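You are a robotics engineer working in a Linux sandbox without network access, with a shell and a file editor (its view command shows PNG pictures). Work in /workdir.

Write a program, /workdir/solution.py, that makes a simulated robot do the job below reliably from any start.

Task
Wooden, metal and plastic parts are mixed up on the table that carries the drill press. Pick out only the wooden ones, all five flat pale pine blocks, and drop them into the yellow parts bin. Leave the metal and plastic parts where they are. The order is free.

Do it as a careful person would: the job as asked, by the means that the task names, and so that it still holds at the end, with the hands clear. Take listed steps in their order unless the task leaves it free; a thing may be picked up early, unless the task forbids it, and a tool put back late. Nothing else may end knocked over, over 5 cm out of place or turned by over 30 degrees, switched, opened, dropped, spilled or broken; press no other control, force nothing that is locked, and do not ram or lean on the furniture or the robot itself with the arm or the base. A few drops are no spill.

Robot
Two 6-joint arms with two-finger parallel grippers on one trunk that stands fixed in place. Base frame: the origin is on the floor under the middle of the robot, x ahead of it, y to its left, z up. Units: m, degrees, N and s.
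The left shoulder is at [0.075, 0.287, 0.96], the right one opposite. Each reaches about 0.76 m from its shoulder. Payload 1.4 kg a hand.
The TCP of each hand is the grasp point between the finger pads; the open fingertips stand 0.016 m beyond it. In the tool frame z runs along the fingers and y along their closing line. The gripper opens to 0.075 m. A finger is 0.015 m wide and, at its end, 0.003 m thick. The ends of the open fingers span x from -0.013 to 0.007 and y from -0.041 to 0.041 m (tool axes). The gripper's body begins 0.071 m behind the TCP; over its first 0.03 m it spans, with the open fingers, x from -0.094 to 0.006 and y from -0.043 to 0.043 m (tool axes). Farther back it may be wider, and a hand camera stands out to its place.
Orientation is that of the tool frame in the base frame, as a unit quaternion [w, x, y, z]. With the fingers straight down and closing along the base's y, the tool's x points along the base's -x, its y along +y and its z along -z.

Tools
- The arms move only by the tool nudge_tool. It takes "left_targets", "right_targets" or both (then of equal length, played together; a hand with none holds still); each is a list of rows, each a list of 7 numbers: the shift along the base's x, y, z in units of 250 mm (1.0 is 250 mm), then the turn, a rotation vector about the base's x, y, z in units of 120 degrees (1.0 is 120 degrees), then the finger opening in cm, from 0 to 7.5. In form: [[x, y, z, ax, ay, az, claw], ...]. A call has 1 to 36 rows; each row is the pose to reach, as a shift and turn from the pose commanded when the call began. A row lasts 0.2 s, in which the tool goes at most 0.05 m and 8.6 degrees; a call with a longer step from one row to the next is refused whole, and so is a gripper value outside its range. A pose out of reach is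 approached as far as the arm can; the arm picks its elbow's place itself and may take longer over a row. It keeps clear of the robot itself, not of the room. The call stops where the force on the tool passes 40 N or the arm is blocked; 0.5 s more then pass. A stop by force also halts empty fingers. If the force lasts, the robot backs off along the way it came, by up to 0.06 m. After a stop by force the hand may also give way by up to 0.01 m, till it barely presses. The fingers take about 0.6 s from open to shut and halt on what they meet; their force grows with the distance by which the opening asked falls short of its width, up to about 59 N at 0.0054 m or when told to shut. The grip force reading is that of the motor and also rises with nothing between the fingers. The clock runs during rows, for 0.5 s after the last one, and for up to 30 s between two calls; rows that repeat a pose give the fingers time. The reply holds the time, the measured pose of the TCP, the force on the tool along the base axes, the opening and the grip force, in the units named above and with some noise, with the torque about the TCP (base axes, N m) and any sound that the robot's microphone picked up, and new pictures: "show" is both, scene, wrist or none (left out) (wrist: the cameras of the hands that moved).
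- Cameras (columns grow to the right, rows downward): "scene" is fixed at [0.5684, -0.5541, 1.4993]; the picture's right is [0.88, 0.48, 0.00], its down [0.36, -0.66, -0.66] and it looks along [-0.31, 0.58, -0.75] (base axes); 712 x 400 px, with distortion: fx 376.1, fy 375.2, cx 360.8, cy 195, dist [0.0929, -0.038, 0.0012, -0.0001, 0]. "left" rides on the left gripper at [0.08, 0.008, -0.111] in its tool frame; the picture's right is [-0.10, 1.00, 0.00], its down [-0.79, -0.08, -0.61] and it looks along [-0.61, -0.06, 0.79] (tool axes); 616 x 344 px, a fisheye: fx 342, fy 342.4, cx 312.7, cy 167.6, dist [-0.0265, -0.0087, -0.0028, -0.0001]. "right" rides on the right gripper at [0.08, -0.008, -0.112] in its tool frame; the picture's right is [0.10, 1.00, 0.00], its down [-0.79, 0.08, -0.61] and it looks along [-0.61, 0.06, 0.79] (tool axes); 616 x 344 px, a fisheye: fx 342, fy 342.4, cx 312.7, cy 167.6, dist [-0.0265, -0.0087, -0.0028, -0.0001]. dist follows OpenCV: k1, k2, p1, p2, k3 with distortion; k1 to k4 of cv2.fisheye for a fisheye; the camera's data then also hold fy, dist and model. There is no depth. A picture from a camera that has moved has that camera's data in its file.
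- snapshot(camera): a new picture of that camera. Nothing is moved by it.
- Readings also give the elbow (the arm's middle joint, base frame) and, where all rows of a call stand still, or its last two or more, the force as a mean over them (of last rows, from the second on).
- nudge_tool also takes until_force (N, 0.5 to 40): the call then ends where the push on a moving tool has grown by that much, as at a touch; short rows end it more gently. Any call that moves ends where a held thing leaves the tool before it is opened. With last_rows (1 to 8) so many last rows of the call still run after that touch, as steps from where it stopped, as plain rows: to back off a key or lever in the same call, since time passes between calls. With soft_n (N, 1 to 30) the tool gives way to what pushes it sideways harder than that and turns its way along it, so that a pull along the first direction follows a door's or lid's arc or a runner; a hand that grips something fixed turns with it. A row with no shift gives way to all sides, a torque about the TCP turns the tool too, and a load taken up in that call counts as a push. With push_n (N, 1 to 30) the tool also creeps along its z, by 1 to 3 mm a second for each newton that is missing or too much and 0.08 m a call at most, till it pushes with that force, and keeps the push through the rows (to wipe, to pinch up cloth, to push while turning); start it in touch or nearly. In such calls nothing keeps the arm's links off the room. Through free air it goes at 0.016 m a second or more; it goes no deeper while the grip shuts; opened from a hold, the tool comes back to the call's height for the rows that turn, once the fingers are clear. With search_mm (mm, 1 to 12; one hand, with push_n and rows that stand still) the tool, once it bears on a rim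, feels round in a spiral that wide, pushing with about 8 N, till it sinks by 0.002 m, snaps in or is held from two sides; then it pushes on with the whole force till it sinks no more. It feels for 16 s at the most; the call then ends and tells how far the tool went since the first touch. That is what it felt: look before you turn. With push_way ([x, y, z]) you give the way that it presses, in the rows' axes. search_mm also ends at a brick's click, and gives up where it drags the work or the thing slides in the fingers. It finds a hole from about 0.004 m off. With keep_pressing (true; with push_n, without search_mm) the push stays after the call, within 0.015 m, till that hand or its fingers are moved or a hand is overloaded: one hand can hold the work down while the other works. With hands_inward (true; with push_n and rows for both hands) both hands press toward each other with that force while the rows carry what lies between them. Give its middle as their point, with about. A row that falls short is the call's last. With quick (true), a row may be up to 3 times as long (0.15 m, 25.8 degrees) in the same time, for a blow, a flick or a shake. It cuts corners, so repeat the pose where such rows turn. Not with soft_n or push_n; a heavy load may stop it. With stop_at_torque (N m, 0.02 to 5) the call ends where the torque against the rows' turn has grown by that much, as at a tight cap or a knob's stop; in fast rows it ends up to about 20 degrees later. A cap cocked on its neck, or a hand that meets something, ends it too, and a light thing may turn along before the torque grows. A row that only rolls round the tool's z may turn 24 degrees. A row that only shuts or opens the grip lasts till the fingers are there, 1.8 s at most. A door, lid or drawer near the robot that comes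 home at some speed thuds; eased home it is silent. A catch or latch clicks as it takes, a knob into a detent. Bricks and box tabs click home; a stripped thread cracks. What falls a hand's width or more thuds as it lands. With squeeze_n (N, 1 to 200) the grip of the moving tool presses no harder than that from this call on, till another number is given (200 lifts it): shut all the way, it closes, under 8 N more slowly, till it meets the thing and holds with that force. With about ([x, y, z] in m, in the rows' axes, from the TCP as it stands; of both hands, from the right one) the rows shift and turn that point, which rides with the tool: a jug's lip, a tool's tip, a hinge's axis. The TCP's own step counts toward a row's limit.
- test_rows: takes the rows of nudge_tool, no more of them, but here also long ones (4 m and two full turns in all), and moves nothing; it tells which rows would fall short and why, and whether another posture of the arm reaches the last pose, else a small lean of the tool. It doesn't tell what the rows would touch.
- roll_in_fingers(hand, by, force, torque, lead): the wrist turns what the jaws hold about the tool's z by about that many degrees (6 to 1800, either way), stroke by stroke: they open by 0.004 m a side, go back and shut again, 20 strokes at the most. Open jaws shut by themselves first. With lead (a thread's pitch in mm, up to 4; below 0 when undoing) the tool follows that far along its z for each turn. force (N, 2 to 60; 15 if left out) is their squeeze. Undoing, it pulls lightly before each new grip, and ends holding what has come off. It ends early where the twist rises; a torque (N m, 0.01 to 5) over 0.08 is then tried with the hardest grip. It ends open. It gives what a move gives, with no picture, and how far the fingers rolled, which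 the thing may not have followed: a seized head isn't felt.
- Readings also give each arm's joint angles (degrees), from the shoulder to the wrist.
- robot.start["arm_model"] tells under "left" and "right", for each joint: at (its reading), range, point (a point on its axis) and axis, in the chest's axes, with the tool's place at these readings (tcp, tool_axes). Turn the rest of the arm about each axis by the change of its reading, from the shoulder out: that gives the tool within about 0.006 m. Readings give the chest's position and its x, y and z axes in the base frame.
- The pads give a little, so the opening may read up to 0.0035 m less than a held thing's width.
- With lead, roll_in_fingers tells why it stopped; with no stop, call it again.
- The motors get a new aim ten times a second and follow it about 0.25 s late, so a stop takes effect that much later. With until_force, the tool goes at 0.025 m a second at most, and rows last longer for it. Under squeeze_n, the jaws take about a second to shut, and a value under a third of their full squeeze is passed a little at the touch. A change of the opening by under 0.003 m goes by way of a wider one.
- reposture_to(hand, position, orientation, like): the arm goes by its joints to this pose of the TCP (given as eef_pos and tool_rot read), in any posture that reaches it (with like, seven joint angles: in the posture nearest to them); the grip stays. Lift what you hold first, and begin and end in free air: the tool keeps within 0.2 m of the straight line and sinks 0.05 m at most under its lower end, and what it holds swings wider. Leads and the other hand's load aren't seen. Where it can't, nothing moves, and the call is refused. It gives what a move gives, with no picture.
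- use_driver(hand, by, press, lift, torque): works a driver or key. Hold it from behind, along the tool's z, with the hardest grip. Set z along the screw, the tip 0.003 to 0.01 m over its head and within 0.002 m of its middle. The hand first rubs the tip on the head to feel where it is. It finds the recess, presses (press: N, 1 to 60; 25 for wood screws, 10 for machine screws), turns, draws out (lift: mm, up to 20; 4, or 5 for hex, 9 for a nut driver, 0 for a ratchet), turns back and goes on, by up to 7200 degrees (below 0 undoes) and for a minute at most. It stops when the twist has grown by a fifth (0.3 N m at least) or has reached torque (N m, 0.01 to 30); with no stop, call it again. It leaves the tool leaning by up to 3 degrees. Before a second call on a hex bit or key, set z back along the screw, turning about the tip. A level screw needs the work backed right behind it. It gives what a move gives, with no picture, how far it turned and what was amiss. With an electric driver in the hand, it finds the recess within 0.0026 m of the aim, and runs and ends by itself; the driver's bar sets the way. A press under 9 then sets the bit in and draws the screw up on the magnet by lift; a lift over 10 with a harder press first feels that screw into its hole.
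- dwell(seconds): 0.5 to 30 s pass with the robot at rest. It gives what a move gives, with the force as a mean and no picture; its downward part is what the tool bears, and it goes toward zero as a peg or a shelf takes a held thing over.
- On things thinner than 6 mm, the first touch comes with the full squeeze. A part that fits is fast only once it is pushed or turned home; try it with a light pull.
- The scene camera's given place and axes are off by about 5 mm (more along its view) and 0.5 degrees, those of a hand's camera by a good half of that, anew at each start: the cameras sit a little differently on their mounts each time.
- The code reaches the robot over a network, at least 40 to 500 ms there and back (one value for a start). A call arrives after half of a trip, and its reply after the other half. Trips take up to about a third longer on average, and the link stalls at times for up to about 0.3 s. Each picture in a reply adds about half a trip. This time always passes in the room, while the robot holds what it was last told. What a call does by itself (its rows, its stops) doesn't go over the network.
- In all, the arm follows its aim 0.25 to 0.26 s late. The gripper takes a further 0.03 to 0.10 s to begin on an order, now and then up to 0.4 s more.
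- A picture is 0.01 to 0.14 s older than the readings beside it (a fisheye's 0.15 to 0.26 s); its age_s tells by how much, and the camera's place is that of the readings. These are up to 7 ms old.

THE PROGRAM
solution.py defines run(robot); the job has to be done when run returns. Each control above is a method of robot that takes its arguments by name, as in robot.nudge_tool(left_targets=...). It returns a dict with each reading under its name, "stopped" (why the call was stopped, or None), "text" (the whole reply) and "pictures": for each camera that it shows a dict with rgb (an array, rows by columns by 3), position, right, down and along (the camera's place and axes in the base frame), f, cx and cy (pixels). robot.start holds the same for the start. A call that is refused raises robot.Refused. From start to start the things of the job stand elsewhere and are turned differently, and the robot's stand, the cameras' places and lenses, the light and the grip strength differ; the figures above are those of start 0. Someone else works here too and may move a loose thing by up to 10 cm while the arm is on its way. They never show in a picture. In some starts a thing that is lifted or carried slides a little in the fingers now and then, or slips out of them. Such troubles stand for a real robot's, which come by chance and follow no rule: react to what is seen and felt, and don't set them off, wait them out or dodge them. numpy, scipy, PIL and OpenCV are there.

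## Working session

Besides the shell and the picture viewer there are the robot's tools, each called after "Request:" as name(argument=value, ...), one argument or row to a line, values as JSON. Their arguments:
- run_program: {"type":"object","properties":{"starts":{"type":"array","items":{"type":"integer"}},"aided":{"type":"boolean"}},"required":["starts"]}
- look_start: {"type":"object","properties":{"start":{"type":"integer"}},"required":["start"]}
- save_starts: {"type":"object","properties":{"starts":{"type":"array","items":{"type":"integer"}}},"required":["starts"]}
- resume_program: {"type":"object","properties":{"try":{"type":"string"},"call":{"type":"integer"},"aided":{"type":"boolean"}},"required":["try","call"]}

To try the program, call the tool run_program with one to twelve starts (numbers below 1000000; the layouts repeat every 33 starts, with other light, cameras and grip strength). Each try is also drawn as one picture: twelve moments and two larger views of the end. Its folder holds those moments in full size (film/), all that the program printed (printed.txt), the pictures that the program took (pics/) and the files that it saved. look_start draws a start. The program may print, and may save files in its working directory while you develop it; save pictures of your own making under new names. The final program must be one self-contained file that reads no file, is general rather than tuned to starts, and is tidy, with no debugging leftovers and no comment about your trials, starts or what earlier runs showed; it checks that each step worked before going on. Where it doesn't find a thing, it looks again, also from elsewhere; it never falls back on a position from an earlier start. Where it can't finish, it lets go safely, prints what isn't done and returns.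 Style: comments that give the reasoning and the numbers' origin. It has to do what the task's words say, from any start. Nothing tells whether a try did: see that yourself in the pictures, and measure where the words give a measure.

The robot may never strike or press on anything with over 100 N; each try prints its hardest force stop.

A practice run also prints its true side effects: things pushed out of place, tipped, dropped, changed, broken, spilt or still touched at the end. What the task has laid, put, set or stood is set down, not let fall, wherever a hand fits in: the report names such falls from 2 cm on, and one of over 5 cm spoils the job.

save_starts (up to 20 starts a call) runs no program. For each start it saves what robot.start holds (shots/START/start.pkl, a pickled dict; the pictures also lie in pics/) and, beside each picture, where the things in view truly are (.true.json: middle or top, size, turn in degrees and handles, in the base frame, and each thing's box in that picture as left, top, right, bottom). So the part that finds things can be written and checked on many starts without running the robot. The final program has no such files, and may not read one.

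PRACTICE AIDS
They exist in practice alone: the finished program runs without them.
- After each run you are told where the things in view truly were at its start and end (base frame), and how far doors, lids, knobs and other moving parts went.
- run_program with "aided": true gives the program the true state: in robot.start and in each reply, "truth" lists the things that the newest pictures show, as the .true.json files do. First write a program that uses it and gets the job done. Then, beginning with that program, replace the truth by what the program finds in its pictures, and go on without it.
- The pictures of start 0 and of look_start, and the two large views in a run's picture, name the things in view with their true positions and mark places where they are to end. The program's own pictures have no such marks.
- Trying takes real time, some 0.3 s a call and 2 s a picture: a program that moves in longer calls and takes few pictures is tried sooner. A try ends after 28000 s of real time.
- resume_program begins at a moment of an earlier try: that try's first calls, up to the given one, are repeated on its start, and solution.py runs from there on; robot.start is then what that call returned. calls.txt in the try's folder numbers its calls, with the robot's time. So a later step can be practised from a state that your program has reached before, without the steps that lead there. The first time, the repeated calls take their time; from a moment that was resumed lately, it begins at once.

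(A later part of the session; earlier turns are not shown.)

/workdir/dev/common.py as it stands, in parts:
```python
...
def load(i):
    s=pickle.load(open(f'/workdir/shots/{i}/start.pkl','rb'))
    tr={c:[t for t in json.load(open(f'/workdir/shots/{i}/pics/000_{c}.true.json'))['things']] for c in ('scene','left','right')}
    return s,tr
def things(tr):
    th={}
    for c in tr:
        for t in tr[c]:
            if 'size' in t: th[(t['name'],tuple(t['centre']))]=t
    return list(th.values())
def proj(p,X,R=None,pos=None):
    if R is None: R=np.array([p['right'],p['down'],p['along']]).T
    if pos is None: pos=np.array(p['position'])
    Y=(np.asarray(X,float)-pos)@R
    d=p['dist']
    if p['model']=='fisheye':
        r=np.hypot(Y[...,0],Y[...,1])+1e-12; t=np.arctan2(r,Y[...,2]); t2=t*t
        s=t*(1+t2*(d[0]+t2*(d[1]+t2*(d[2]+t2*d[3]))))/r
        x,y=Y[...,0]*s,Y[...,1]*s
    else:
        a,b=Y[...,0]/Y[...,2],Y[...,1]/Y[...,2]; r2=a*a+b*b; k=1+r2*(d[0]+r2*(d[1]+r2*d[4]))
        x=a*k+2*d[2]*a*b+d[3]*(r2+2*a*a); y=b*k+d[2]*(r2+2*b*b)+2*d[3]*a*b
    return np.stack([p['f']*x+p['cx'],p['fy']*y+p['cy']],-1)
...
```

View /workdir/pics/z.png

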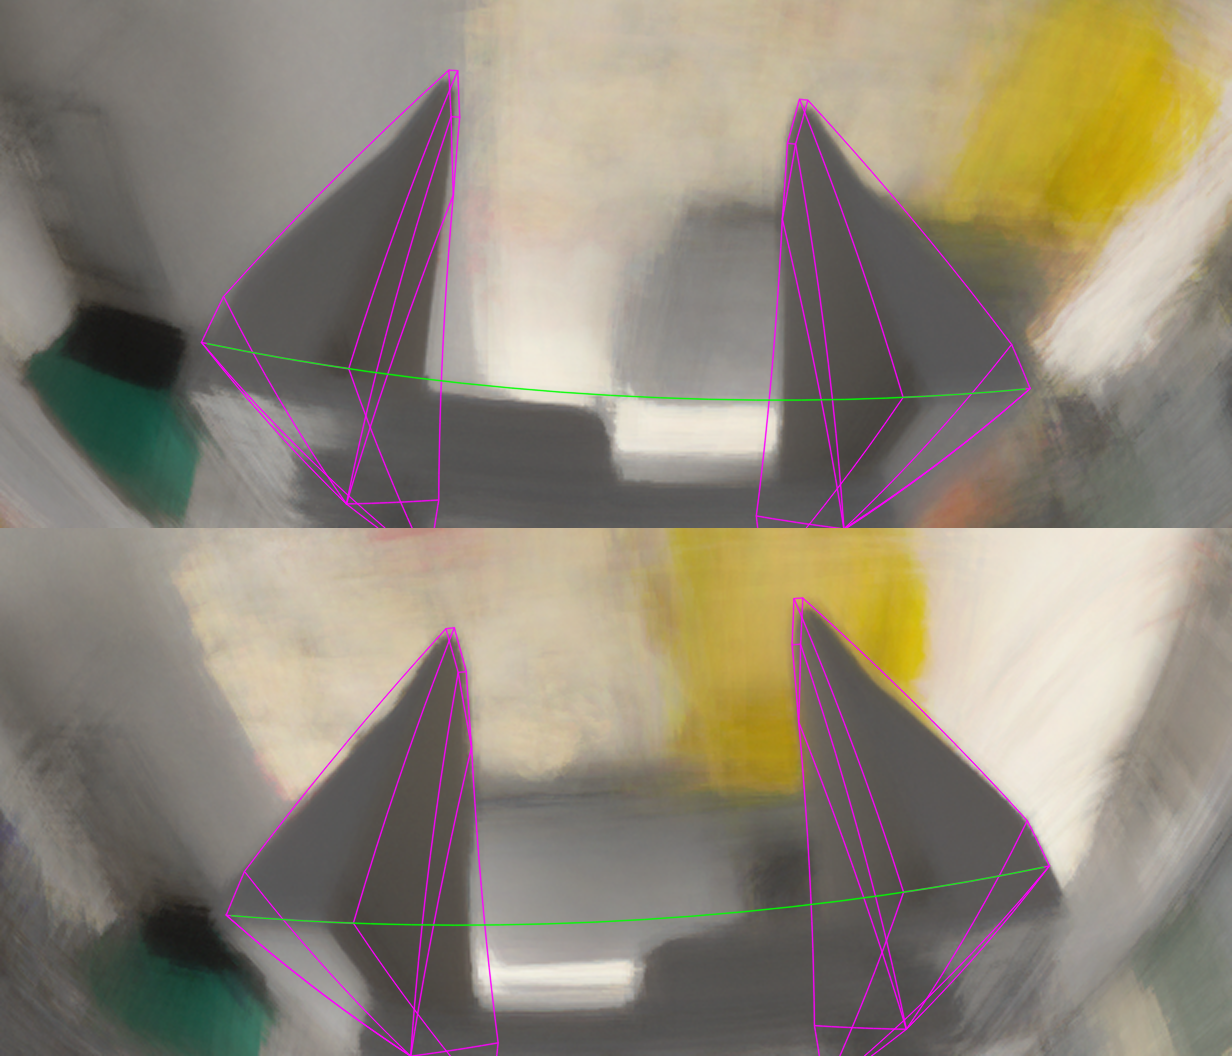

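```bash
mkdir -p /workdir/src; cd /workdir/src; cat > a_base.py <<'E'
"""Put the five pine blocks on the drill press's table into the yellow parts bin.

Seeing: blocks, bin and press base are solids of known size. Each is first
found as a rectangle in a view from above, and then its outline is fitted to
the edges in the pictures. The same fit corrects the pose of the hand that took
the picture, which the motors' readings give only to some degrees.

Moving: every pose and path is checked with a model of the whole hand and wrist
against what has been seen, above all the press's overhanging table.

The job: the arm nearer the bin fills it. A block beyond that arm's reach is
first brought closer by the other arm, and one that leaves no room for the open
fingers is first slid clear. The last look before a grip or a release is taken
from right above the place, so things may move in the meantime.

Units are metres, degrees and newtons; a pose is a 4 x 4 matrix.
"""
import itertools

import cv2
import numpy as np
from scipy.ndimage import map_coordinates, maximum_filter
from scipy.spatial import ConvexHull
from scipy.spatial.transform import Rotation

BLOCK_COUNT = 5
BLOCK_SIZE = np.array([0.090, 0.060, 0.019])
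BIN_SIZE = np.array([0.220, 0.140, 0.090])
PRESS_BASE_SIZE = np.array([0.420, 0.228, 0.030])
FULL_OPENING = 0.075


# ------------------------------------------------------------------- geometry

def shift(x=0.0, y=0.0, z=0.0):
    pose = np.eye(4)
    pose[:3, 3] = x, y, z
    return pose


def turn(x=0.0, y=0.0, z=0.0):
    """The pose that turns by this rotation vector."""
    pose = np.eye(4)
    pose[:3, :3] = cv2.Rodrigues(np.radians([x, y, z], dtype=float))[0]
    return pose


def apply(pose, points):
    """Points of a pose's own frame in the outer frame; takes stacks of poses too."""
    return points @ np.swapaxes(pose[..., :3, :3], -1, -2) + pose[..., None, :3, 3]


def difference(pose, other):
    """Shift and rotation vector, in base axes, that lead from other to pose."""
    rotation = Rotation.from_matrix(pose[:3, :3] @ other[:3, :3].T)
    return np.r_[pose[:3, 3] - other[:3, 3], rotation.as_rotvec(degrees=True)]


def moved(pose, step):
    """The pose after such a shift and turn about its own origin."""
    result = turn(*step[3:]) @ pose
    result[:3, 3] = pose[:3, 3] + step[:3]
    return result


def length(vectors):
    return np.linalg.norm(vectors, axis=-1)


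def unit(vectors):
    return vectors / (length(vectors)[..., None] + 1e-12)


def apart(pose, other):
    """Level distance of two poses."""
    return length(pose[..., :2, 3] - other[..., :2, 3])


def heading(pose):
    return np.degrees(np.arctan2(pose[1, 0], pose[0, 0]))


def box_corners(size):
    return np.array(list(itertools.product((-0.5, 0.5), repeat=3))) * size


class Shape:
    """A convex solid about its middle, with sample points along its edges.

    cue names the image in which the solid stands out from its background, and
    contrast is the least step in that image that counts as its edge.
    """

    def __init__(self, corners, spacing, cue, contrast):
        self.corners, self.cue, self.contrast = corners, cue, contrast
        self.size = np.ptp(corners, axis=0)
        hull = ConvexHull(corners)
        self.faces = np.unique(hull.equations.round(6), axis=0)
        samples = []
        for i, neighbours in enumerate(hull.neighbors):
            for j in neighbours[neighbours > i]:
                normals = hull.equations[[i, j], :3]
                if normals[0] @ normals[1] < 0.999:
                    a, b = corners[np.intersect1d(hull.simplices[i], hull.simplices[j])]
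                    count = max(1, int(length(b - a) / spacing) - 1)
                    samples += [(point, unit(b - a), normals)
                                for point in np.linspace(a, b, count + 2)[1:-1]]
        self.points, self.tangents, self.normals = map(np.array, zip(*samples))

    def outline(self, eye):
        """Points of the silhouette seen from eye, their edges' directions and ways out."""
        facing = np.einsum("nkj,nj->nk", self.normals, eye - self.points) > 0
        rim = facing[:, 0] != facing[:, 1]
        return self.points[rim], self.tangents[rim], self.normals[rim].sum(axis=1)

    def crossed(self, eye, points):
        """Whether the lines from eye to the points pass through the solid."""
        start = self.faces[:, :3] @ eye + self.faces[:, 3]
        rate = (points - eye) @ self.faces[:, :3].T + 1e-12
        enter = np.where(rate < 0, -start / rate, 0).max(axis=1)
        leave = np.where(rate > 0, -start / rate, 1).min(axis=1)
        return enter < np.minimum(leave, 1)


class FingerOutline:
    """The edges of the wide open fingers that their own camera sees (tool frame)."""
    cue, contrast = "dark", 0.15
    # Measured on the gripper; y counts from the pad's face.
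    EDGES = ([[0.007, 0.0030, 0.012], [0.007, 0.0090, -0.012]],
             [[0.007, 0.0110, -0.018], [0.007, 0.0215, -0.050]],
             [[-0.005, 0.0002, 0.016], [-0.0186, 0.0004, 0.005]],
             [[-0.021, 0.0006, 0.002], [-0.046, 0.0020, -0.025]])

    def outline(self, _eye):
        samples = []
        for side, (a, b) in itertools.product((-1, 1), np.array(self.EDGES)):
            way_out = np.array([0, side * np.sign(a[0]), 0])
            a, b = (np.array([a, b]) + [0, FULL_OPENING / 2, 0]) * [1, side, 1]
            samples += [(point, unit(b - a), way_out) for point in np.linspace(a, b, 10)]
        return map(np.array, zip(*samples))


BLOCK = Shape(box_corners(BLOCK_SIZE), 0.005, "wood", 0.07)
# The bin's side, from its closed end round to the low slanted lip at its +x end.
BIN_PROFILE = [(-0.11, -0.045), (-0.11, 0.045), (0.076, 0.045), (0.11, 0.007), (0.085, -0.045)]
BIN = Shape(np.array([[x, y, z] for x, z in BIN_PROFILE for y in (-0.07, 0.07)]),
            0.010, "yellow", 0.25)
PRESS_BASE = Shape(box_corners(PRESS_BASE_SIZE), 0.025, "dark", 0.25)


class Thing:
    """A shape at a pose. A fit holds it near its prior pose by the six spreads."""

    def __init__(self, shape, pose, spread, prior=None):
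        self.shape, self.pose, self.spread = shape, pose, spread
        self.prior = pose if prior is None else prior

    def local(self, points):
        return (points - self.pose[:3, 3]) @ self.pose[:3, :3]

    def crossed(self, eye, points):
        return self.shape.crossed(self.local(eye), self.local(points))

    def corners(self):
        return apply(self.pose, self.shape.corners)


def spreads(level=1e-5, height=1e-5, tilt=1e-3, yaw=1e-3):
    """Standard deviations of a pose, in the order of difference(); fixed by default."""
    return np.array([level, level, height, tilt, tilt, yaw])


ON_TABLE = spreads(level=0.05, yaw=30)
ANY_POSE = spreads(0.03, 0.03, 25, 30)
E
cat > b_view.py <<'E'


# ------------------------------------------------------------------- pictures

# Hull of one finger (tool frame, y from the pad's face), to mask it in pictures.
FINGER_HULL = np.array([
    [0.007, 0, 0.016], [0.007, 0.003, 0.016], [-0.005, 0, 0.016], [-0.019, 0, 0.005],
    [-0.070, 0.002, -0.045], [-0.070, 0.022, -0.050], [0.007, 0.0235, -0.053],
    [0.007, 0.0235, -0.068], [0.007, 0, -0.062]])
WORK_AREA = ((0.12, 1.00), (-0.55, 0.55))  # x and y; holds all that the arms can reach


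def colour_ratios(rgb):
    """Logarithms of yellow to blue, red to green, and brightness.

    Shade hardly changes the two ratios. The offset calms them in dark pixels.
    """
    red, green, blue = cv2.split(cv2.GaussianBlur(rgb.astype(np.float32), (0, 0), 0.8) + 6)
    return np.log((red + green) / (2 * blue)), np.log(red / green), np.log((red + green + blue) / 3)


def table_tint(rgb):
    """The table's two colour ratios in this camera: it is the palest large surface."""
    yellow, red, light = colour_ratios(rgb)
    usable = rgb.max(axis=2) < 252
    pale = usable & (light > np.percentile(light[usable], 80))
    return np.percentile(yellow[pale], 30), np.percentile(red[pale], 30)


class View:
    """One picture. Its camera sits at pose @ mount; pose is the hand's, if it has one."""

    def __init__(self, picture, tint, pose, spread, mount=np.eye(4), opening=None):
        self.lens = picture
        self.pose, self.prior, self.spread, self.mount = pose, pose, spread, mount
        yellow, red, light = colour_ratios(picture["rgb"])
        yellow, red = yellow - tint[0], red - tint[1]
        # Over the table's, pine's yellow ratio is 0.2 to 0.4 and the bin's over 0.8;
        # the red ratio of either is under 0.3, and of the red parts over 0.7.
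        self.is_red = red > 0.45
        self.is_yellow = (yellow > 0.72) & ~self.is_red
        painted = grown(self.is_red | self.is_yellow, 1)
        self.cues = {"wood": np.where(painted, 0, np.clip(yellow, -0.1, 0.45)),
                     "yellow": np.where(self.is_red, 0.45, np.clip(yellow, 0.45, 1.1)),
                     "dark": -light}
        self.hidden = np.zeros(light.shape, bool) if opening is None else self.hand_mask(opening)

    @property
    def eye(self):
        return (self.pose @ self.mount)[:3, 3]

    def project(self, points):
        """Pixels of base-frame points, by OpenCV's two lens models."""
        camera, lens, k = self.pose @ self.mount, self.lens, self.lens["dist"]
        x, y, z = np.moveaxis((points - camera[:3, 3]) @ camera[:3, :3], -1, 0)
        if lens["model"] == "fisheye":
            radius = np.hypot(x, y) + 1e-9
            angle = np.minimum(np.arctan2(radius, z), 1.45)  # beyond, the series folds back
            scale = angle * np.polyval([k[3], k[2], k[1], k[0], 1], angle ** 2) / radius
            u, v = x * scale, y * scale
        else:
            x, y = x / np.maximum(z, 0.01), y / np.maximum(z, 0.01)
            r2 = np.minimum(x * x + y * y, 1.6)  # likewise
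            scale = np.polyval([k[4], k[1], k[0], 1], r2)
            u = x * scale + 2 * k[2] * x * y + k[3] * (r2 + 2 * x * x)
            v = y * scale + 2 * k[3] * x * y + k[2] * (r2 + 2 * y * y)
        return np.stack([lens["f"] * u + lens["cx"], lens["fy"] * v + lens["cy"]], axis=-1)

    def pixels_per_metre(self, point):
        return self.lens["f"] / length(point - self.eye)

    def silhouette(self, corners):
        """Mask of a convex solid. The lens bends its edges, so they are drawn in pieces."""
        mask = np.zeros(self.is_red.shape, np.uint8)
        triangles = corners[ConvexHull(corners).simplices]
        borders = np.linspace(triangles, np.roll(triangles, -1, axis=1), 6, axis=2)
        for border in self.project(borders.reshape(len(triangles), -1, 3)):
            cv2.fillPoly(mask, [border.round().astype(np.int32)], 1)
        return mask > 0

    def hand_mask(self, opening):
        """The pixels that the camera's own fingers and their slides cover."""
        parts = [(FINGER_HULL + [0, opening / 2, 0]) * [1, side, 1] for side in (-1, 1)]
        parts.append(box_corners([0.1, 0.122, 0.022]) + [-0.043, 0, -0.072])
        return grown(np.any([self.silhouette(apply(self.pose, part)) for part in parts], axis=0), 5)

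    def sample(self, image, pixels):
        """Values of an image at the pixels; NaN outside it or behind the hand."""
        image = np.where(self.hidden, np.nan, image)
        return map_coordinates(image, [pixels[..., 1], pixels[..., 0]], order=1, cval=np.nan)

    def from_above(self, image, grid, height, cover=None):
        """The image laid on a level plane; NaN also where the covering thing hides it."""
        points = np.concatenate([grid, np.full(grid.shape[:2] + (1,), height)], axis=2)
        values = self.sample(image, self.project(points)).astype(np.float32)
        if cover is not None:
            values[cover.crossed(self.eye, points.reshape(-1, 3)).reshape(values.shape)] = np.nan
        return values

    def find_edges(self, thing, others, reach):
        """Search across the thing's outline, by reach to each side, for its edge.

        Gives the outline points in sight, the pixel normals there, the pixels of
        the edge (NaN where there is none) and the share of the outline in sight.
        """
        points, tangents, ways_out = thing.shape.outline(thing.local(self.eye))
        along, outside, points = (apply(thing.pose, points + 0.001 * way)
                                  for way in (tangents, ways_out, 0))
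        pixels = self.project(points)
        normals = unit(self.project(along) - pixels)[:, ::-1] * [1, -1]
        normals *= np.sign(np.sum((self.project(outside) - pixels) * normals, axis=1))[:, None]

        span = int(max(3, reach * self.pixels_per_metre(points.mean(axis=0))))
        width = max(3, span // 5)
        offsets = np.arange(-span - width, span + width + 1)
        profiles = self.sample(self.cues[thing.shape.cue],
                               pixels[:, None] + offsets[:, None] * normals[:, None])
        kernel = -np.sign(np.arange(-width, width + 1)) / width
        steps = np.lib.stride_tricks.sliding_window_view(profiles, len(kernel), axis=1) @ kernel
        in_sight = np.isfinite(steps[:, span - 1:span + 2]).all(axis=1)
        for other in others:
            if other is not thing:
                # In front of its own kind, a thing shows no edge either.
                beyond = 1.5 if other.shape is thing.shape else 1.0
                past = points + 3 * (outside - points)
                in_sight &= ~other.crossed(self.eye, self.eye + beyond * (past - self.eye))

        nearness = 1 - 0.4 * np.linspace(-1, 1, 2 * span + 1) ** 2
        best = np.clip(np.argmax(np.nan_to_num(steps) * nearness, axis=1), 1, 2 * span - 1)
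        before, peak, after = (steps[np.arange(len(best)), best + i] for i in (-1, 0, 1))
        between = (after - before) / np.maximum(4 * peak - 2 * before - 2 * after, 1e-6)
        is_edge = (peak > thing.shape.contrast) & (np.abs(between) < 1.5)
        edges = pixels + np.where(is_edge, best - span + between, np.nan)[:, None] * normals
        return points[in_sight], normals[in_sight], edges[in_sight], in_sight.mean()

    def misses(self, points, normals, edges):
        """By how many pixels the points lie outside the edges found for them."""
        return np.sum((self.project(points) - edges) * normals, axis=-1)


def grown(mask, pixels):
    disc = cv2.getStructuringElement(cv2.MORPH_ELLIPSE, (2 * pixels + 1,) * 2)
    return cv2.dilate(mask.astype(np.uint8), disc) > 0


def camera_pose(picture):
    pose = shift(*picture["position"])
    axes = np.column_stack([picture["right"], picture["down"], picture["along"]])
    pose[:3, :3] = Rotation.from_matrix(axes).as_matrix()
    return pose


def table_grid(cell, area=WORK_AREA):
    return np.stack(np.meshgrid(*(np.arange(*ends, cell) for ends in area), indexing="ij"), axis=2)


def find_rectangles(views, shape, table, cell, cover=None):
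    """Likely poses of a shape that stands on the table, with scores up to 1, best first.

    A place is inside its footprint only if the picture shows the shape's colour
    both at the table's height and at the top's, which takes out the side faces.
    The score counts the steps in colour along the footprint's border.
    """
    grid = table_grid(cell)
    half = shape.size[:2] / 2
    border = [(np.roll([side * half[axis], t * half[1 - axis]], axis), np.roll([side, 0], axis))
              for axis in (0, 1) for side in (-1, 1)
              for t in np.linspace(-0.75, 0.75, 4 + 2 * axis)]
    pairs = np.array([[point - 2 * cell * out, point + 2 * cell * out] for point, out in border])
    pad = int(length(half) / cell) + 4
    yaws = np.arange(0, 180, 7.5)
    rows, columns = grid.shape[:2]
    scores = np.zeros((len(yaws), rows, columns), np.float32)
    for view in views:
        foot, top = (view.from_above(view.cues[shape.cue], grid, height, cover)
                     for height in (table, table + shape.size[2]))
        footprint = np.pad(np.fmin(foot, top) / (2 * shape.contrast), pad, constant_values=np.nan)
        for score, yaw in zip(scores, yaws):
            cells = (pairs @ turn(z=yaw)[:2, :2].T / cell).round().astype(int) + pad
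            for pair in cells:
                inner, outer = (footprint[i:i + rows, j:j + columns] for i, j in pair)
                score += np.clip(cv2.patchNaNs(inner - outer, 0), -0.3, 1)
    best = cv2.GaussianBlur(scores.max(axis=0), (0, 0), 0.7) / (len(pairs) * len(views))
    peaks = np.argwhere((best == maximum_filter(best, 7)) & (best > 0.15))
    found = [(best[i, j], shift(*grid[i, j], table + shape.size[2] / 2)
              @ turn(z=yaws[scores[:, i, j].argmax()])) for i, j in peaks]
    return sorted(found, key=lambda item: -item[0])


def fit(views, things, reach, move_views=False, others=()):
    """Move the things, and the cameras if asked, till the outlines lie on the edges.

    Gauss-Newton steps, while the search narrows from reach to 2 mm. Edges far
    off count little. The others stay put and only hide what is behind them.
    """
    bodies = list(things) + (list(views) if move_views else [])
    slots = {body: slice(6 * i, 6 * i + 6) for i, body in enumerate(bodies)}
    firmness = np.concatenate([body.spread for body in bodies]) ** -2.0
    for narrowed in np.geomspace(reach, 0.002, 6):
        found = []
        for view, thing in itertools.product(views, things):
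            *measured, _ = view.find_edges(thing, [*things, *others], narrowed)
            points, normals, edges = (a[np.isfinite(measured[2][:, 0])] for a in measured)
            found.append((view, thing, points, normals, edges))
        local = [thing.local(points) for _, thing, points, _, _ in found]
        for _ in range(3):
            hessian = np.diag(firmness)
            slope = firmness * np.concatenate([difference(b.pose, b.prior) for b in bodies])
            for (view, thing, _, normals, edges), points in zip(found, local):
                points = apply(thing.pose, points)
                miss = view.misses(points, normals, edges)
                rate = (view.misses(points + 1e-5 * np.eye(3)[:, None], normals, edges) - miss).T / 1e-5
                jacobian = np.zeros((len(points), len(slope)))
                for body, sign in ((thing, 1), (view, -1)):
                    if body in slots:
                        lever = np.radians(np.cross(points - body.pose[:3, 3], rate))
                        jacobian[:, slots[body]] = sign * np.c_[rate, lever]
                # Neighbouring points err alike, so each is trusted to a few pixels only.
                noise = np.maximum(1.5, 0.4 * narrowed * view.pixels_per_metre(points))
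                weight = 0.5 / (noise ** 2 + miss ** 2)
                hessian += jacobian.T @ (weight[:, None] * jacobian)
                slope += jacobian.T @ (weight * miss)
            step = -np.linalg.solve(hessian, slope)
            for body in bodies:
                body.pose = moved(body.pose, step[slots[body]])


def support(views, thing, others):
    """Shares of the thing's outline that are borne out and in sight, summed over views."""
    borne_out = in_sight = 0.0
    for view in views:
        points, normals, edges, share = view.find_edges(thing, others, 0.004)
        if len(points):
            slack = np.maximum(1.5, 0.002 * view.pixels_per_metre(points))
            borne_out += share * np.mean(np.abs(view.misses(points, normals, edges)) < slack)
            in_sight += share
    return borne_out, in_sight
E
cat a_base.py b_view.py > ../dev/sol.py; cd ../dev; cat > t_mount.py <<'E'
from common import load
from sol import *
import os
np.set_printoptions(precision=2,suppress=True,linewidth=200)
S=sorted(int(x) for x in os.listdir('../shots'))
def readpose(o,h):
    q=o[h+'_tool_rot'];T=shift(*o[h+'_eef_pos']);T[:3,:3]=Rotation.from_quat(q,scalar_first=True).as_matrix();return T
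for h in('left','right'):
    D=[];M=[];N=[]
    for i in S:
        s,_=load(i);p=s['pictures'][h];T=readpose(s,h)
        mount=np.linalg.inv(T)@camera_pose(p)
        if i==0: m0=mount
        N.append(difference(mount,m0)*[1e3,1e3,1e3,1,1,1])
        v=View(p,table_tint(p['rgb']),mount,spreads(.003,.003,.3,.3))
        f=Thing(FingerOutline(),np.eye(4),spreads())
        fit([v],[f],0.007,move_views=True)
        pts,n,e,_=v.find_edges(f,[],0.002)
        M.append(v.misses(pts,n,e)/v.pixels_per_metre(pts)*1000);D.append(np.r_[difference(v.pose,mount)*[1e3,1e3,1e3,1,1,1],support([v],f,[])[0]])
    D=np.array(D);print(h,'nominal sd',np.std(N,0),'\n',D.mean(0),D.std(0),abs(D).max(0),np.sort(D[:,6])[:8])
    print(np.nanmedian(M,0).reshape(8,10)); print(np.nanmedian(abs(M-np.nanmedian(M,0))))
E
python3 t_mount.py
```

```text
left nominal sd [0.55 0.54 0.23 0.07 0.07 0.06] 
 [-0.37 -0.32  3.17 -0.03  0.2  -0.01  0.88] [2.41 1.9  2.82 0.06 0.04 0.04 0.05] [5.53 5.17 8.54 0.27 0.28 0.11 0.99] [0.79 0.79 0.79 0.8  0.81 0.81 0.81 0.82]
[[-0.02  0.14  0.29  0.43  0.58  0.73  0.89  1.05  1.05  0.82]
 [ 0.45  0.29  0.16 -0.02 -0.23 -0.41 -0.63 -0.86 -1.04 -1.25]
 [-0.31 -0.23 -0.17 -0.09 -0.03  0.05  0.13  0.16  0.26  0.34]
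 [ 0.11  0.2   0.24  0.28  0.29  0.32  0.41  0.46  0.51  0.58]
 [-0.26 -0.1   0.02  0.19  0.32  0.5   0.65  0.78  0.79  0.59]
 [ 0.26  0.05 -0.11 -0.32 -0.49 -0.71 -0.94 -1.13 -1.27 -1.  ]
 [-0.18 -0.12 -0.1  -0.08 -0.02 -0.    0.08  0.1   0.13  0.21]
 [ 0.14  0.16  0.16  0.21  0.19  0.25  0.32  0.32  0.44  0.38]]
0.08819181254239977
right nominal sd [0.59 0.64 0.19 0.07 0.06 0.06] 
 [-0.17  0.29  2.43  0.06  0.17 -0.01  0.9 ] [2.47 1.88 2.82 0.07 0.05 0.04 0.06] [6.64 4.53 7.58 0.19 0.26 0.1  1.  ] [0.79 0.8  0.8  0.8  0.81 0.81 0.81 0.82]
[[-0.22 -0.07  0.1   0.26  0.42  0.59  0.74  0.89  0.86  0.62]
 [ 0.27  0.1  -0.11 -0.31 -0.53 -0.73 -0.95 -1.16 -1.25 -0.78]
 [-0.25 -0.17 -0.17 -0.11 -0.07 -0.04 -0.01  0.04  0.04  0.14]
 [ 0.04  0.08  0.09  0.14  0.16  0.24  0.26  0.29  0.3   0.34]
 [-0.13 -0.01  0.12  0.21  0.35  0.51  0.64  0.78  0.7   0.49]
 [ 0.19  0.02 -0.14 -0.36 -0.57 -0.71 -0.85 -1.04 -1.29 -1.39]
 [-0.36 -0.3  -0.18 -0.15 -0.05  0.    0.07  0.06  0.13  0.23]
 [ 0.12  0.13  0.19  0.25  0.3   0.34  0.38  0.44  0.5   0.61]]
0.08561893257635124
```

```bash
cd /workdir/dev; cat >> common.py <<'E'
import os
def readpose(o,h):
    T=np.eye(4);T[:3,3]=o[h+'_eef_pos'];T[:3,:3]=Rot.from_quat(o[h+'_tool_rot'],scalar_first=True).as_matrix();return T
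SHOTS=sorted(int(x) for x in os.listdir('/workdir/shots'))
E
cat > t_mount2.py <<'E'
from common import load,readpose,SHOTS
from sol import *
from scipy.optimize import least_squares
np.set_printoptions(precision=4,suppress=True,linewidth=200)
FingerOutline.EDGES=np.array([[[0.007, 0.0030, 0.012], [0.007, 0.0080, -0.008]],
             [[0.007, 0.0100, -0.015], [0.007, 0.0200, -0.044]],
             [[-0.006, 0.0002, 0.015], [-0.018, 0.0004, 0.005]],
             [[-0.021, 0.0006, 0.002], [-0.046, 0.0020, -0.025]]])
for it in range(3):
    V=[];D=[]
    for h in('left','right'):
      for i in SHOTS:
        s,_=load(i);p=s['pictures'][h];mount=np.linalg.inv(readpose(s,h))@camera_pose(p)
        v=View(p,table_tint(p['rgb']),mount,spreads(.003,.003,.3,.3));f=Thing(FingerOutline(),np.eye(4),spreads())
        fit([v],[f],0.007,move_views=True);V.append((v,v.find_edges(f,[],0.002)));D.append(difference(v.pose,mount))
    m=np.mean(D,0);print('mean',m*[1e3,1e3,1e3,1,1,1],'sd',np.std(D,0)*[1e3,1e3,1e3,1,1,1],np.sort([support([v],f,[])[0] for v,_ in V])[:5])
    for v,_ in V: v.pose=moved(v.pose,-m)
    def r(y):
        FingerOutline.EDGES[:,:,1]=y.reshape(4,2);pts=next(FingerOutline().outline(0))
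        return np.nan_to_num(np.concatenate([v.misses(pts,e[1],e[2]) for v,e in V]))
    o=least_squares(r,FingerOutline.EDGES[:,:,1].ravel().copy(),x_scale=1e-3,loss='soft_l1');r(o.x);print(o.x,np.median(abs(o.fun)))
E
python3 t_mount2.py
```

```text
mean [-0.106  -0.0432  2.8793  0.0049  0.1588 -0.0093] sd [2.4391 1.9089 2.8574 0.0775 0.0429 0.044 ] [0.775  0.7875 0.8    0.8    0.8   ]
[0.0023 0.0059 0.0082 0.0203 0.0005 0.001  0.0011 0.003 ] 0.26985530654933365
mean [ 0.0204 -0.1376  0.1521 -0.0368 -0.0483  0.0185] sd [2.459  1.9194 3.0252 0.0821 0.0437 0.0524] [0.725  0.7875 0.7875 0.8    0.8   ]
[0.0026 0.0062 0.008  0.0201 0.0005 0.001  0.0011 0.003 ] 0.2558275690033005
mean [-0.0242 -0.1239  0.0678 -0.03    0.0066  0.0149] sd [2.4636 1.9203 3.0224 0.0871 0.0441 0.0513] [0.725  0.7875 0.7875 0.8    0.8   ]
[0.0026 0.0062 0.008  0.0201 0.0004 0.001  0.0011 0.003 ] 0.24207150091271998
```

```bash
cd /workdir/src; python3 - <<'E'
s=open('a_base.py').read()
a=s.index('    EDGES = (');b=s.index('    def outline(self, _eye)')
s=s[:a]+'''    EDGES = ([[0.007, 0.0026, 0.012], [0.007, 0.0062, -0.008]],
             [[0.007, 0.0080, -0.015], [0.007, 0.0201, -0.044]],
             [[-0.006, 0.0004, 0.015], [-0.018, 0.0010, 0.005]],
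             [[-0.021, 0.0011, 0.002], [-0.046, 0.0030, -0.025]])

'''+s[b:]
s=s.replace('''        return apply(self.pose, self.shape.corners)
''','''        return apply(self.pose, self.shape.corners)

    def depth(self, points):
        """How far inside the thing the points lie; below zero, outside."""
        faces = self.shape.faces
        return -(self.local(points) @ faces[:, :3].T + faces[:, 3]).max(axis=-1)
''')
open('a_base.py','w').write(s)
E
cat > c_world.py <<'E'


# ------------------------------------------------------------ what lies where

KNOWN_PLACE = spreads(level=0.003, yaw=1.5)
# Points across a block's middle plane, 5 mm in from its sides.
BLOCK_CORE = np.array([[x, y, 0] for x in np.linspace(-0.04, 0.04, 7)
                       for y in np.linspace(-0.025, 0.025, 5)])


def collides(pose, things):
    """Whether a block at this pose would be inside one of the things."""
    core = apply(pose, BLOCK_CORE)
    return any((thing.depth(core) > 0).any() for thing in things)


def best_fit(views, shape, poses, spread, reach, others=()):
    """Fit from each of the poses; the best thing, if the pictures bear it out."""
    best, most = None, 0.3
    for pose in poses:
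        thing = Thing(shape, pose, spread)
        fit(views, [thing], reach, others=others)
        borne_out, in_sight = support(views, thing, others)
        if borne_out > max(most, 0.55 * in_sight):
            best, most = thing, borne_out
    return best


class Workplace:
    """The table's height and the things on it, as last seen."""

    def __init__(self):
        self.table = self.bin = self.press = None
        self.blocks = []  # those outside the bin
        self.parts = []   # the metal and plastic parts, as rows of x, y and radius

    @property
    def landmarks(self):
        return [thing for thing in (self.bin, self.press) if thing is not None]

    def find_table(self, views):
        """Take the table's height from the bin, seen by several cameras."""
        grid = table_grid(0.01)

        def agreement(height):
            masks = np.array([np.nan_to_num(view.from_above(view.is_yellow, grid, height)) > 0.5
                              for view in views]).sum(axis=0)
            return np.sum(masks * (masks - 1)) / (masks.sum() + 1)

        middle = max(np.arange(0.55, 0.95, 0.01), key=agreement)
        found = find_rectangles(views, BIN, middle - BIN_SIZE[2] / 2, 0.007)
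        best, most = None, 0.8
        for (_, pose), end in itertools.product(found[:2], (0, 180)):
            thing = Thing(BIN, pose @ turn(z=end), spreads(0.05, 0.05, yaw=30))
            for reach in (0.03, 0.01):
                fit(views, [thing], reach, move_views=True)
            borne_out, in_sight = support(views, thing, [])
            if borne_out > max(most, 0.55 * in_sight):
                best, most = (thing, [view.pose for view in views]), borne_out
            for view in views:
                view.pose = view.prior
        if best is not None:
            self.bin = best[0]
            self.table = self.bin.pose[2, 3] - BIN_SIZE[2] / 2
            for view, pose in zip(views, best[1]):
                view.pose = pose

    def find_press(self, views):
        found = find_rectangles(views, PRESS_BASE, self.table, 0.007, self.bin)
        poses = [pose for _, pose in found[:3]]
        self.press = best_fit(views, PRESS_BASE, poses, ON_TABLE, 0.02, self.landmarks)

    def block_guesses(self, views):
        found = find_rectangles(views, BLOCK, self.table, 0.003, self.bin)
        return [(score, pose) for score, pose in found if not collides(pose, self.landmarks)][:16]

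    def anchored(self, pose):
        """A block at this pose, tied to where it was seen before if it is still there."""
        for known in self.blocks:
            for prior in (known.pose, known.pose @ turn(z=180)):
                change = difference(pose, prior)
                if length(change[:3]) < 0.02 and length(change[3:]) < 10:
                    return Thing(BLOCK, pose, KNOWN_PLACE, prior)
        return Thing(BLOCK, pose, ON_TABLE)

    def update(self, views):
        for thing in self.landmarks:
            thing.prior, thing.spread = thing.pose, KNOWN_PLACE
        clear = []
        for score, pose in self.block_guesses(views):
            if score > 0.5 and not collides(pose, clear):
                clear.append(self.anchored(pose))
        fit(views, clear + self.landmarks, 0.012, move_views=True)
        seen = []
        for _, pose in self.block_guesses(views):
            if all(apart(pose, block.pose) > 0.045 for block in seen):
                block = best_fit(views, BLOCK, [pose], ON_TABLE, 0.008, seen + self.landmarks)
                if block is not None and not collides(block.pose, seen + self.landmarks):
                    seen.append(self.anchored(block.pose))
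        fit(views, seen + self.landmarks, 0.004, move_views=True)
        self.blocks = seen
E
cat a_base.py b_view.py c_world.py > ../dev/sol.py; cd ../dev; cat > t_world.py <<'E'
from common import load,readpose,SHOTS,things
from sol import *
import time,sys
np.set_printoptions(precision=1,suppress=True,linewidth=200)
def mkviews(s):
    V=[]
    for h in('left','right'):
        p=s['pictures'][h];T=readpose(s,h);mount=np.linalg.inv(T)@camera_pose(p);t=table_tint(p['rgb'])
        v=View(p,t,mount,spreads(.003,.003,.3,.3));fit([v],[Thing(FingerOutline(),np.eye(4),spreads())],0.007,move_views=True)
        V.append(View(p,t,T,spreads(.006,.006,2.5,2.5),v.pose,0.075))
    p=s['pictures']['scene'];V.append(View(p,table_tint(p['rgb']),camera_pose(p),spreads(.008,.012,.5,.5)))
    return V
def one(i):
    s,tr=load(i);th=things(tr);t0=time.time();V=mkviews(s);w=Workplace();w.find_table(V)
    if w.bin is None: return f'{i} no bin'
    w.find_press(V);w.update(V)
    b=[t for t in th if t['name']=='parts bin'][0]
    out=f"{i:2d} z{(w.table-.7)*1e3:5.1f} bin {(w.bin.pose[:2,3]-b['centre'][:2])*1e3} {(heading(w.bin.pose)-b['yaw']+90+180)%360-180:.1f} sup {np.array(support(V,w.bin,[]))}"
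    if w.press: out+=f" press {w.press.pose[:2,3]*1e3} {heading(w.press.pose):.0f} {np.array(support(V,w.press,[w.bin]))}"
    B=np.array([t['centre'][:2] for t in th if t['name']=='pine blank'])
    out+=f" n={len(w.blocks)} err {np.array([length(B-k.pose[:2,3]).min()*1e3 for k in w.blocks]).round().astype(int)} {time.time()-t0:.0f}s"
    return out
if __name__=='__main__':
    from multiprocessing import Pool
    cv2.setNumThreads(1)
    for o in Pool(2).imap(one,[int(a) for a in sys.argv[1:]] or SHOTS): print(o)
E
export OPENBLAS_NUM_THREADS=1; time python3 t_world.py
```

```text
 0 z -3.2 bin [7.7 0.8] 0.0 sup [2.3 2.6] n=5 err [4 5 4 6 6] 2s
 1 z  0.2 bin [-5.6  3.7] -0.5 sup [1.4 2.3] n=5 err [ 6  7  7  6 10] 2s
 2 z -4.4 bin [-0.8  8.2] -0.7 sup [2.1 2.7] n=5 err [10  9  9  9  8] 2s
 3 z  6.4 bin [1.  1.1] 1.4 sup [1.8 2.4] n=5 err [7 5 4 4 5] 2s
 4 z -2.1 bin [4.  0.7] 0.2 sup [1.9 2.6] n=5 err [2 2 3 3 3] 2s
 5 z -8.3 bin [1.9 3.1] 0.5 sup [1.8 2.4] n=5 err [2 1 5 4 3] 2s
 6 z  0.8 bin [ 6.6 -2. ] 0.7 sup [2.  2.5] n=5 err [6 7 6 5 5] 2s
 7 z -4.2 bin [-6.7 -7.4] -0.6 sup [1.9 2.8] n=5 err [8 8 7 5 7] 2s
 8 z -1.5 bin [3.3 0.8] -0.1 sup [1.8 2.1] n=5 err [6 5 6 5 5] 2s
 9 z -0.1 bin [-17.1   1. ] -0.3 sup [2.1 2.8] n=5 err [ 9 10 10 10 11] 2s
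10 z -1.6 bin [-14.1   1.3] -0.1 sup [1.8 2.4] press [688.9  27.9] 90 [0.9 1.4] n=5 err [ 9 11 10 11 12] 2s
11 z -1.1 bin [4.2 5.3] -0.4 sup [2.1 2.7] press [704.7  81.1] 90 [1.1 1.6] n=5 err [6 6 6 9 8] 2s
12 z -3.0 bin [-2.   3.5] 0.2 sup [2.4 2.8] n=5 err [5 5 5 6 6] 2s
13 z-11.2 bin [ 2.  -0.4] 0.5 sup [1.8 2.4] n=4 err [2 3 1 2] 2s
14 z -6.8 bin [-3.8 12.6] 0.6 sup [2.  2.8] n=5 err [14 13 14 14 14] 2s
15 z -1.3 bin [3.8 1.2] -0.4 sup [2.2 2.5] n=6 err [  3   3   3   2   5 308] 2s
16 z  1.7 bin [5.6 4.9] -0.5 sup [2.  2.5] n=4 err [9 9 8 8] 2s
17 z -3.0 bin [7.2 9.1] 0.0 sup [2.1 2.5] press [709.2  78.4] 89 [0.6 1.1] n=5 err [9 6 7 8 9] 2s
18 z -8.9 bin [1.  0.1] -0.1 sup [2.1 2.8] n=5 err [4 2 3 4 2] 2s
19 z -3.5 bin [-12.9   0.9] -1.2 sup [1.8 2.8] n=5 err [8 7 8 9 8] 2s
33 z  3.2 bin [ 3.  -0.2] 0.9 sup [2.  2.7] press [796.1 -18.3] 0 [0.6 1. ] n=5 err [4 2 3 3 3] 2s
34 z -5.7 bin [-9.7  3.6] -0.3 sup [1.7 2.4] n=4 err [ 9  9  9 11] 2s
35 z  0.2 bin [3.4 1.7] -0.3 sup [2.1 2.6] n=5 err [2 2 3 3 4] 2s
36 z  2.9 bin [ 1.8 -1.1] 1.0 sup [2.  2.7] n=5 err [1 2 1 2 2] 2s
37 z -4.4 bin [9.4 2.9] -1.8 sup [1.5 2.5] n=5 err [7 9 9 4 3] 2s
38 z-14.0 bin [-8.8 -2.6] 0.8 sup [1.9 2.7] press [787.5 -20.7] 1 [0.8 1.1] n=5 err [6 7 8 7 6] 2s
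39 z  2.3 bin [-8.4  2.4] 1.3 sup [1.6 2.5] n=5 err [4 6 8 6 8] 2s
40 z -1.5 bin [-3.  -2.8] -0.6 sup [2.  2.8] n=5 err [3 4 2 3 1] 2s
41 z -6.3 bin [-7.9 -0.7] -0.8 sup [1.8 2.5] n=5 err [5 5 6 6 6] 2s
42 z  5.3 bin [-15.7   1.8] -0.2 sup [1.9 2.8] n=5 err [ 9 10 10 10 10] 2s
43 z -4.3 bin [-17.   -0.4] -0.0 sup [2.2 2.7] n=5 err [12 12 14 13 12] 2s
44 z -2.6 bin [-0.4  5.8] -0.2 sup [1.9 2.4] n=5 err [8 8 8 9 8] 1s
45 z -7.3 bin [ 0.4 -3.5] -0.7 sup [2.4 2.8] n=6 err [  8   5   6   6   7 282] 2s
46 z -2.0 bin [-2.5 -4.5] -0.1 sup [2.  2.5] n=5 err [5 5 6 5 5] 1s
47 z-11.3 bin [-1.7  0.2] 0.1 sup [2.  2.5] n=5 err [3 3 2 4 3] 2s
48 z -3.4 bin [ 9.2 -0.5] -0.1 sup [1.8 2.5] n=5 err [6 3 6 7 5] 2s
49 z  2.7 bin [ 7.4 -8.3] -0.3 sup [2.1 2.5] n=5 err [9 9 9 9 9] 1s
50 z -4.4 bin [9.  5.3] -0.7 sup [2.3 2.6] press [709.9  72.4] 89 [1.1 1.7] n=5 err [7 1 3 4 6] 1s
51 z -1.0 bin [0.4 1.4] 1.0 sup [2.3 2.8] n=5 err [1 0 0 1 2] 2s
52 z -0.2 bin [-13.7  -4.3] -1.3 sup [2.1 2.7] n=5 err [13 11 12 14 12] 1s
66 z -1.7 bin [7.6 0.2] 0.3 sup [2.4 2.7] n=5 err [4 6 4 7 6] 2s
67 z-10.2 bin [-15.8   0.2] -0.4 sup [1.7 2.4] n=5 err [16 16 14 16 14] 2s
68 z  4.7 bin [0.4 3.5] 1.0 sup [2.2 2.7] n=5 err [5 5 5 6 6] 2s
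69 z  1.6 bin [ 0.2 -2.2] 0.7 sup [2.1 2.8] n=5 err [1 2 4 3 3] 1s
70 z -7.0 bin [ 1.9 -0.8] -0.2 sup [1.9 2.8] n=5 err [1 0 1 0 1] 1s
71 z -5.1 bin [-4.7 -1.9] 1.0 sup [2.5 2.8] press [694.1  72.6] 91 [1.2 1.7] n=5 err [4 5 5 5 4] 2s
72 z  0.2 bin [-5.1  0.9] 1.1 sup [2.  2.7] press [739.1 -68.7] 0 [0.9 1.1] n=5 err [2 4 4 5 5] 2s
73 z  1.1 bin [-0.1  4.6] -0.6 sup [1.5 2.4] n=5 err [11 10 10 10  9] 1s
74 z -3.0 bin [-10.6   3.3] -0.7 sup [2.  2.6] press [640.4  76.7] 90 [1.  1.6] n=5 err [8 7 7 7 9] 2s
75 z  5.3 bin [-12.8  -1.4] -1.3 sup [2.3 2.7] n=5 err [11 12 10  9 11] 1s
76 z  1.7 bin [-14.7  -2.2] 0.5 sup [2.4 2.6] n=5 err [ 9 10 10 10  9] 2s
77 z -1.7 bin [-1.1  2.3] -0.2 sup [1.9 2.7] n=5 err [7 7 7 6 8] 2s
78 z -8.7 bin [ 5.5 -2.2] 0.2 sup [1.8 2.5] n=5 err [4 4 4 5 4] 2s
79 z -5.6 bin [-7.6 -3.4] 0.2 sup [2.  2.6] n=5 err [10 10 10  9  9] 2s
80 z -5.8 bin [1.3 8.3] 1.3 sup [2.  2.7] n=5 err [7 8 6 9 8] 1s
81 z -0.1 bin [8.5 8.1] -0.2 sup [2.2 2.4] n=5 err [ 8  9  9  8 10] 1s
82 no bin
83 z -6.2 bin [3.8 4.2] 0.4 sup [2.5 2.8] n=5 err [5 4 3 4 5] 1s
84 z -0.8 bin [1.6 6.4] 0.1 sup [2.1 2.8] n=5 err [7 6 7 8 8] 2s
85 z  6.6 bin [-11.8  -4.2] -0.7 sup [2.2 2.6] n=5 err [ 7  7  8 10  9] 2s
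real	0m49.447s
user	1m29.811s
sys	0m2.925s
```

```bash
cd /workdir/dev; cat > draw.py <<'E'
import cv2,numpy as np
def draw(v,things,k=1.0,parts=(),table=0.7):
    im=cv2.resize(v.lens['rgb'][...,::-1].copy(),None,fx=k,fy=k,interpolation=cv2.INTER_CUBIC)
    for t in things:
        pts,n,e,_=v.find_edges(t,things,0.004)
        if not len(pts): continue
        m=v.misses(pts,n,e); ok=np.abs(m)<np.maximum(1.5,.002*v.pixels_per_metre(pts))
        for p,o in zip(v.project(pts),ok): cv2.circle(im,tuple((((p+.5)*k-.5)*16).astype(int)),18,(0,160,0) if o else (255,0,255),-1,cv2.LINE_AA,4)
    for x,y,r in parts:
        a=np.linspace(0,6.3,20);p=v.project(np.c_[x+r*np.cos(a),y+r*np.sin(a),0*a+table+.008])
        cv2.polylines(im,[(p*k).astype(np.int32)],False,(255,128,0),1,cv2.LINE_AA)
    return im
def sheet(ims,cols,name='/workdir/pics/z.png'):
    h=max(i.shape[0] for i in ims);w=max(i.shape[1] for i in ims)
    ims=[np.pad(i,((0,h-i.shape[0]),(0,w-i.shape[1]),(0,0))) for i in ims]
    while len(ims)%cols: ims.append(0*ims[0])
    cv2.imwrite(name,np.vstack([np.hstack(ims[j:j+cols]) for j in range(0,len(ims),cols)]))
E
cat > t2.py <<'E'
from t_world import *
from draw import *
ims=[]
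for i in (9,82):
    s,tr=load(i);V=mkviews(s);w=Workplace();w.find_table(V);th=things(tr)
    print([table_tint(v.lens['rgb']) for v in V])
    if w.bin is None:
        b=[t for t in th if t['name']=='parts bin'][0];w.bin=Thing(BIN,shift(*b['centre'])@turn(z=b['yaw']-90),ON_TABLE);w.table=.7;fit(V,[w.bin],.03,True)
    print([(round(float(a),2),p[:2,3]*1e3,heading(p).round()) for a,p in find_rectangles(V,PRESS_BASE,w.table,.007,w.bin)[:4]])
    w.update(V)
    bx=[t for t in th if t['name']=='sprocket'][0]['centre'][0]+.37
    P=Thing(PRESS_BASE,shift(bx,{9:.02,82:.07}[i],w.table+.015)@turn(z=90),ON_TABLE);fit(V,[P],.02,others=[w.bin])
    ims+=[draw(v,w.blocks+[w.bin,P]) for v in V]
sheet([ims[j] for j in (0,3,1,4,2,5)],2)
E
python3 t2.py
```

```text
[(np.float32(0.08443936), np.float32(0.015269349)), (np.float32(0.106612064), np.float32(0.025845751)), (np.float32(-0.027896564), np.float32(-0.08828139))]
[(0.27, array([638.,  17.]), np.float64(105.0)), (0.23, array([645., -53.]), np.float64(105.0)), (0.22, array([169., 381.]), np.float64(90.0)), (0.21, array([169., 325.]), np.float64(90.0))]
[(np.float32(0.20009474), np.float32(0.07782756)), (np.float32(0.19950399), np.float32(0.08559115)), (np.float32(0.15410079), np.float32(0.06485661))]
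[(0.34, array([253., -81.]), np.float64(90.0)), (0.33, array([246.,  73.]), np.float64(90.0)), (0.32, array([253.,  24.]), np.float64(90.0)), (0.3, array([253., -18.]), np.float64(90.0))]
```

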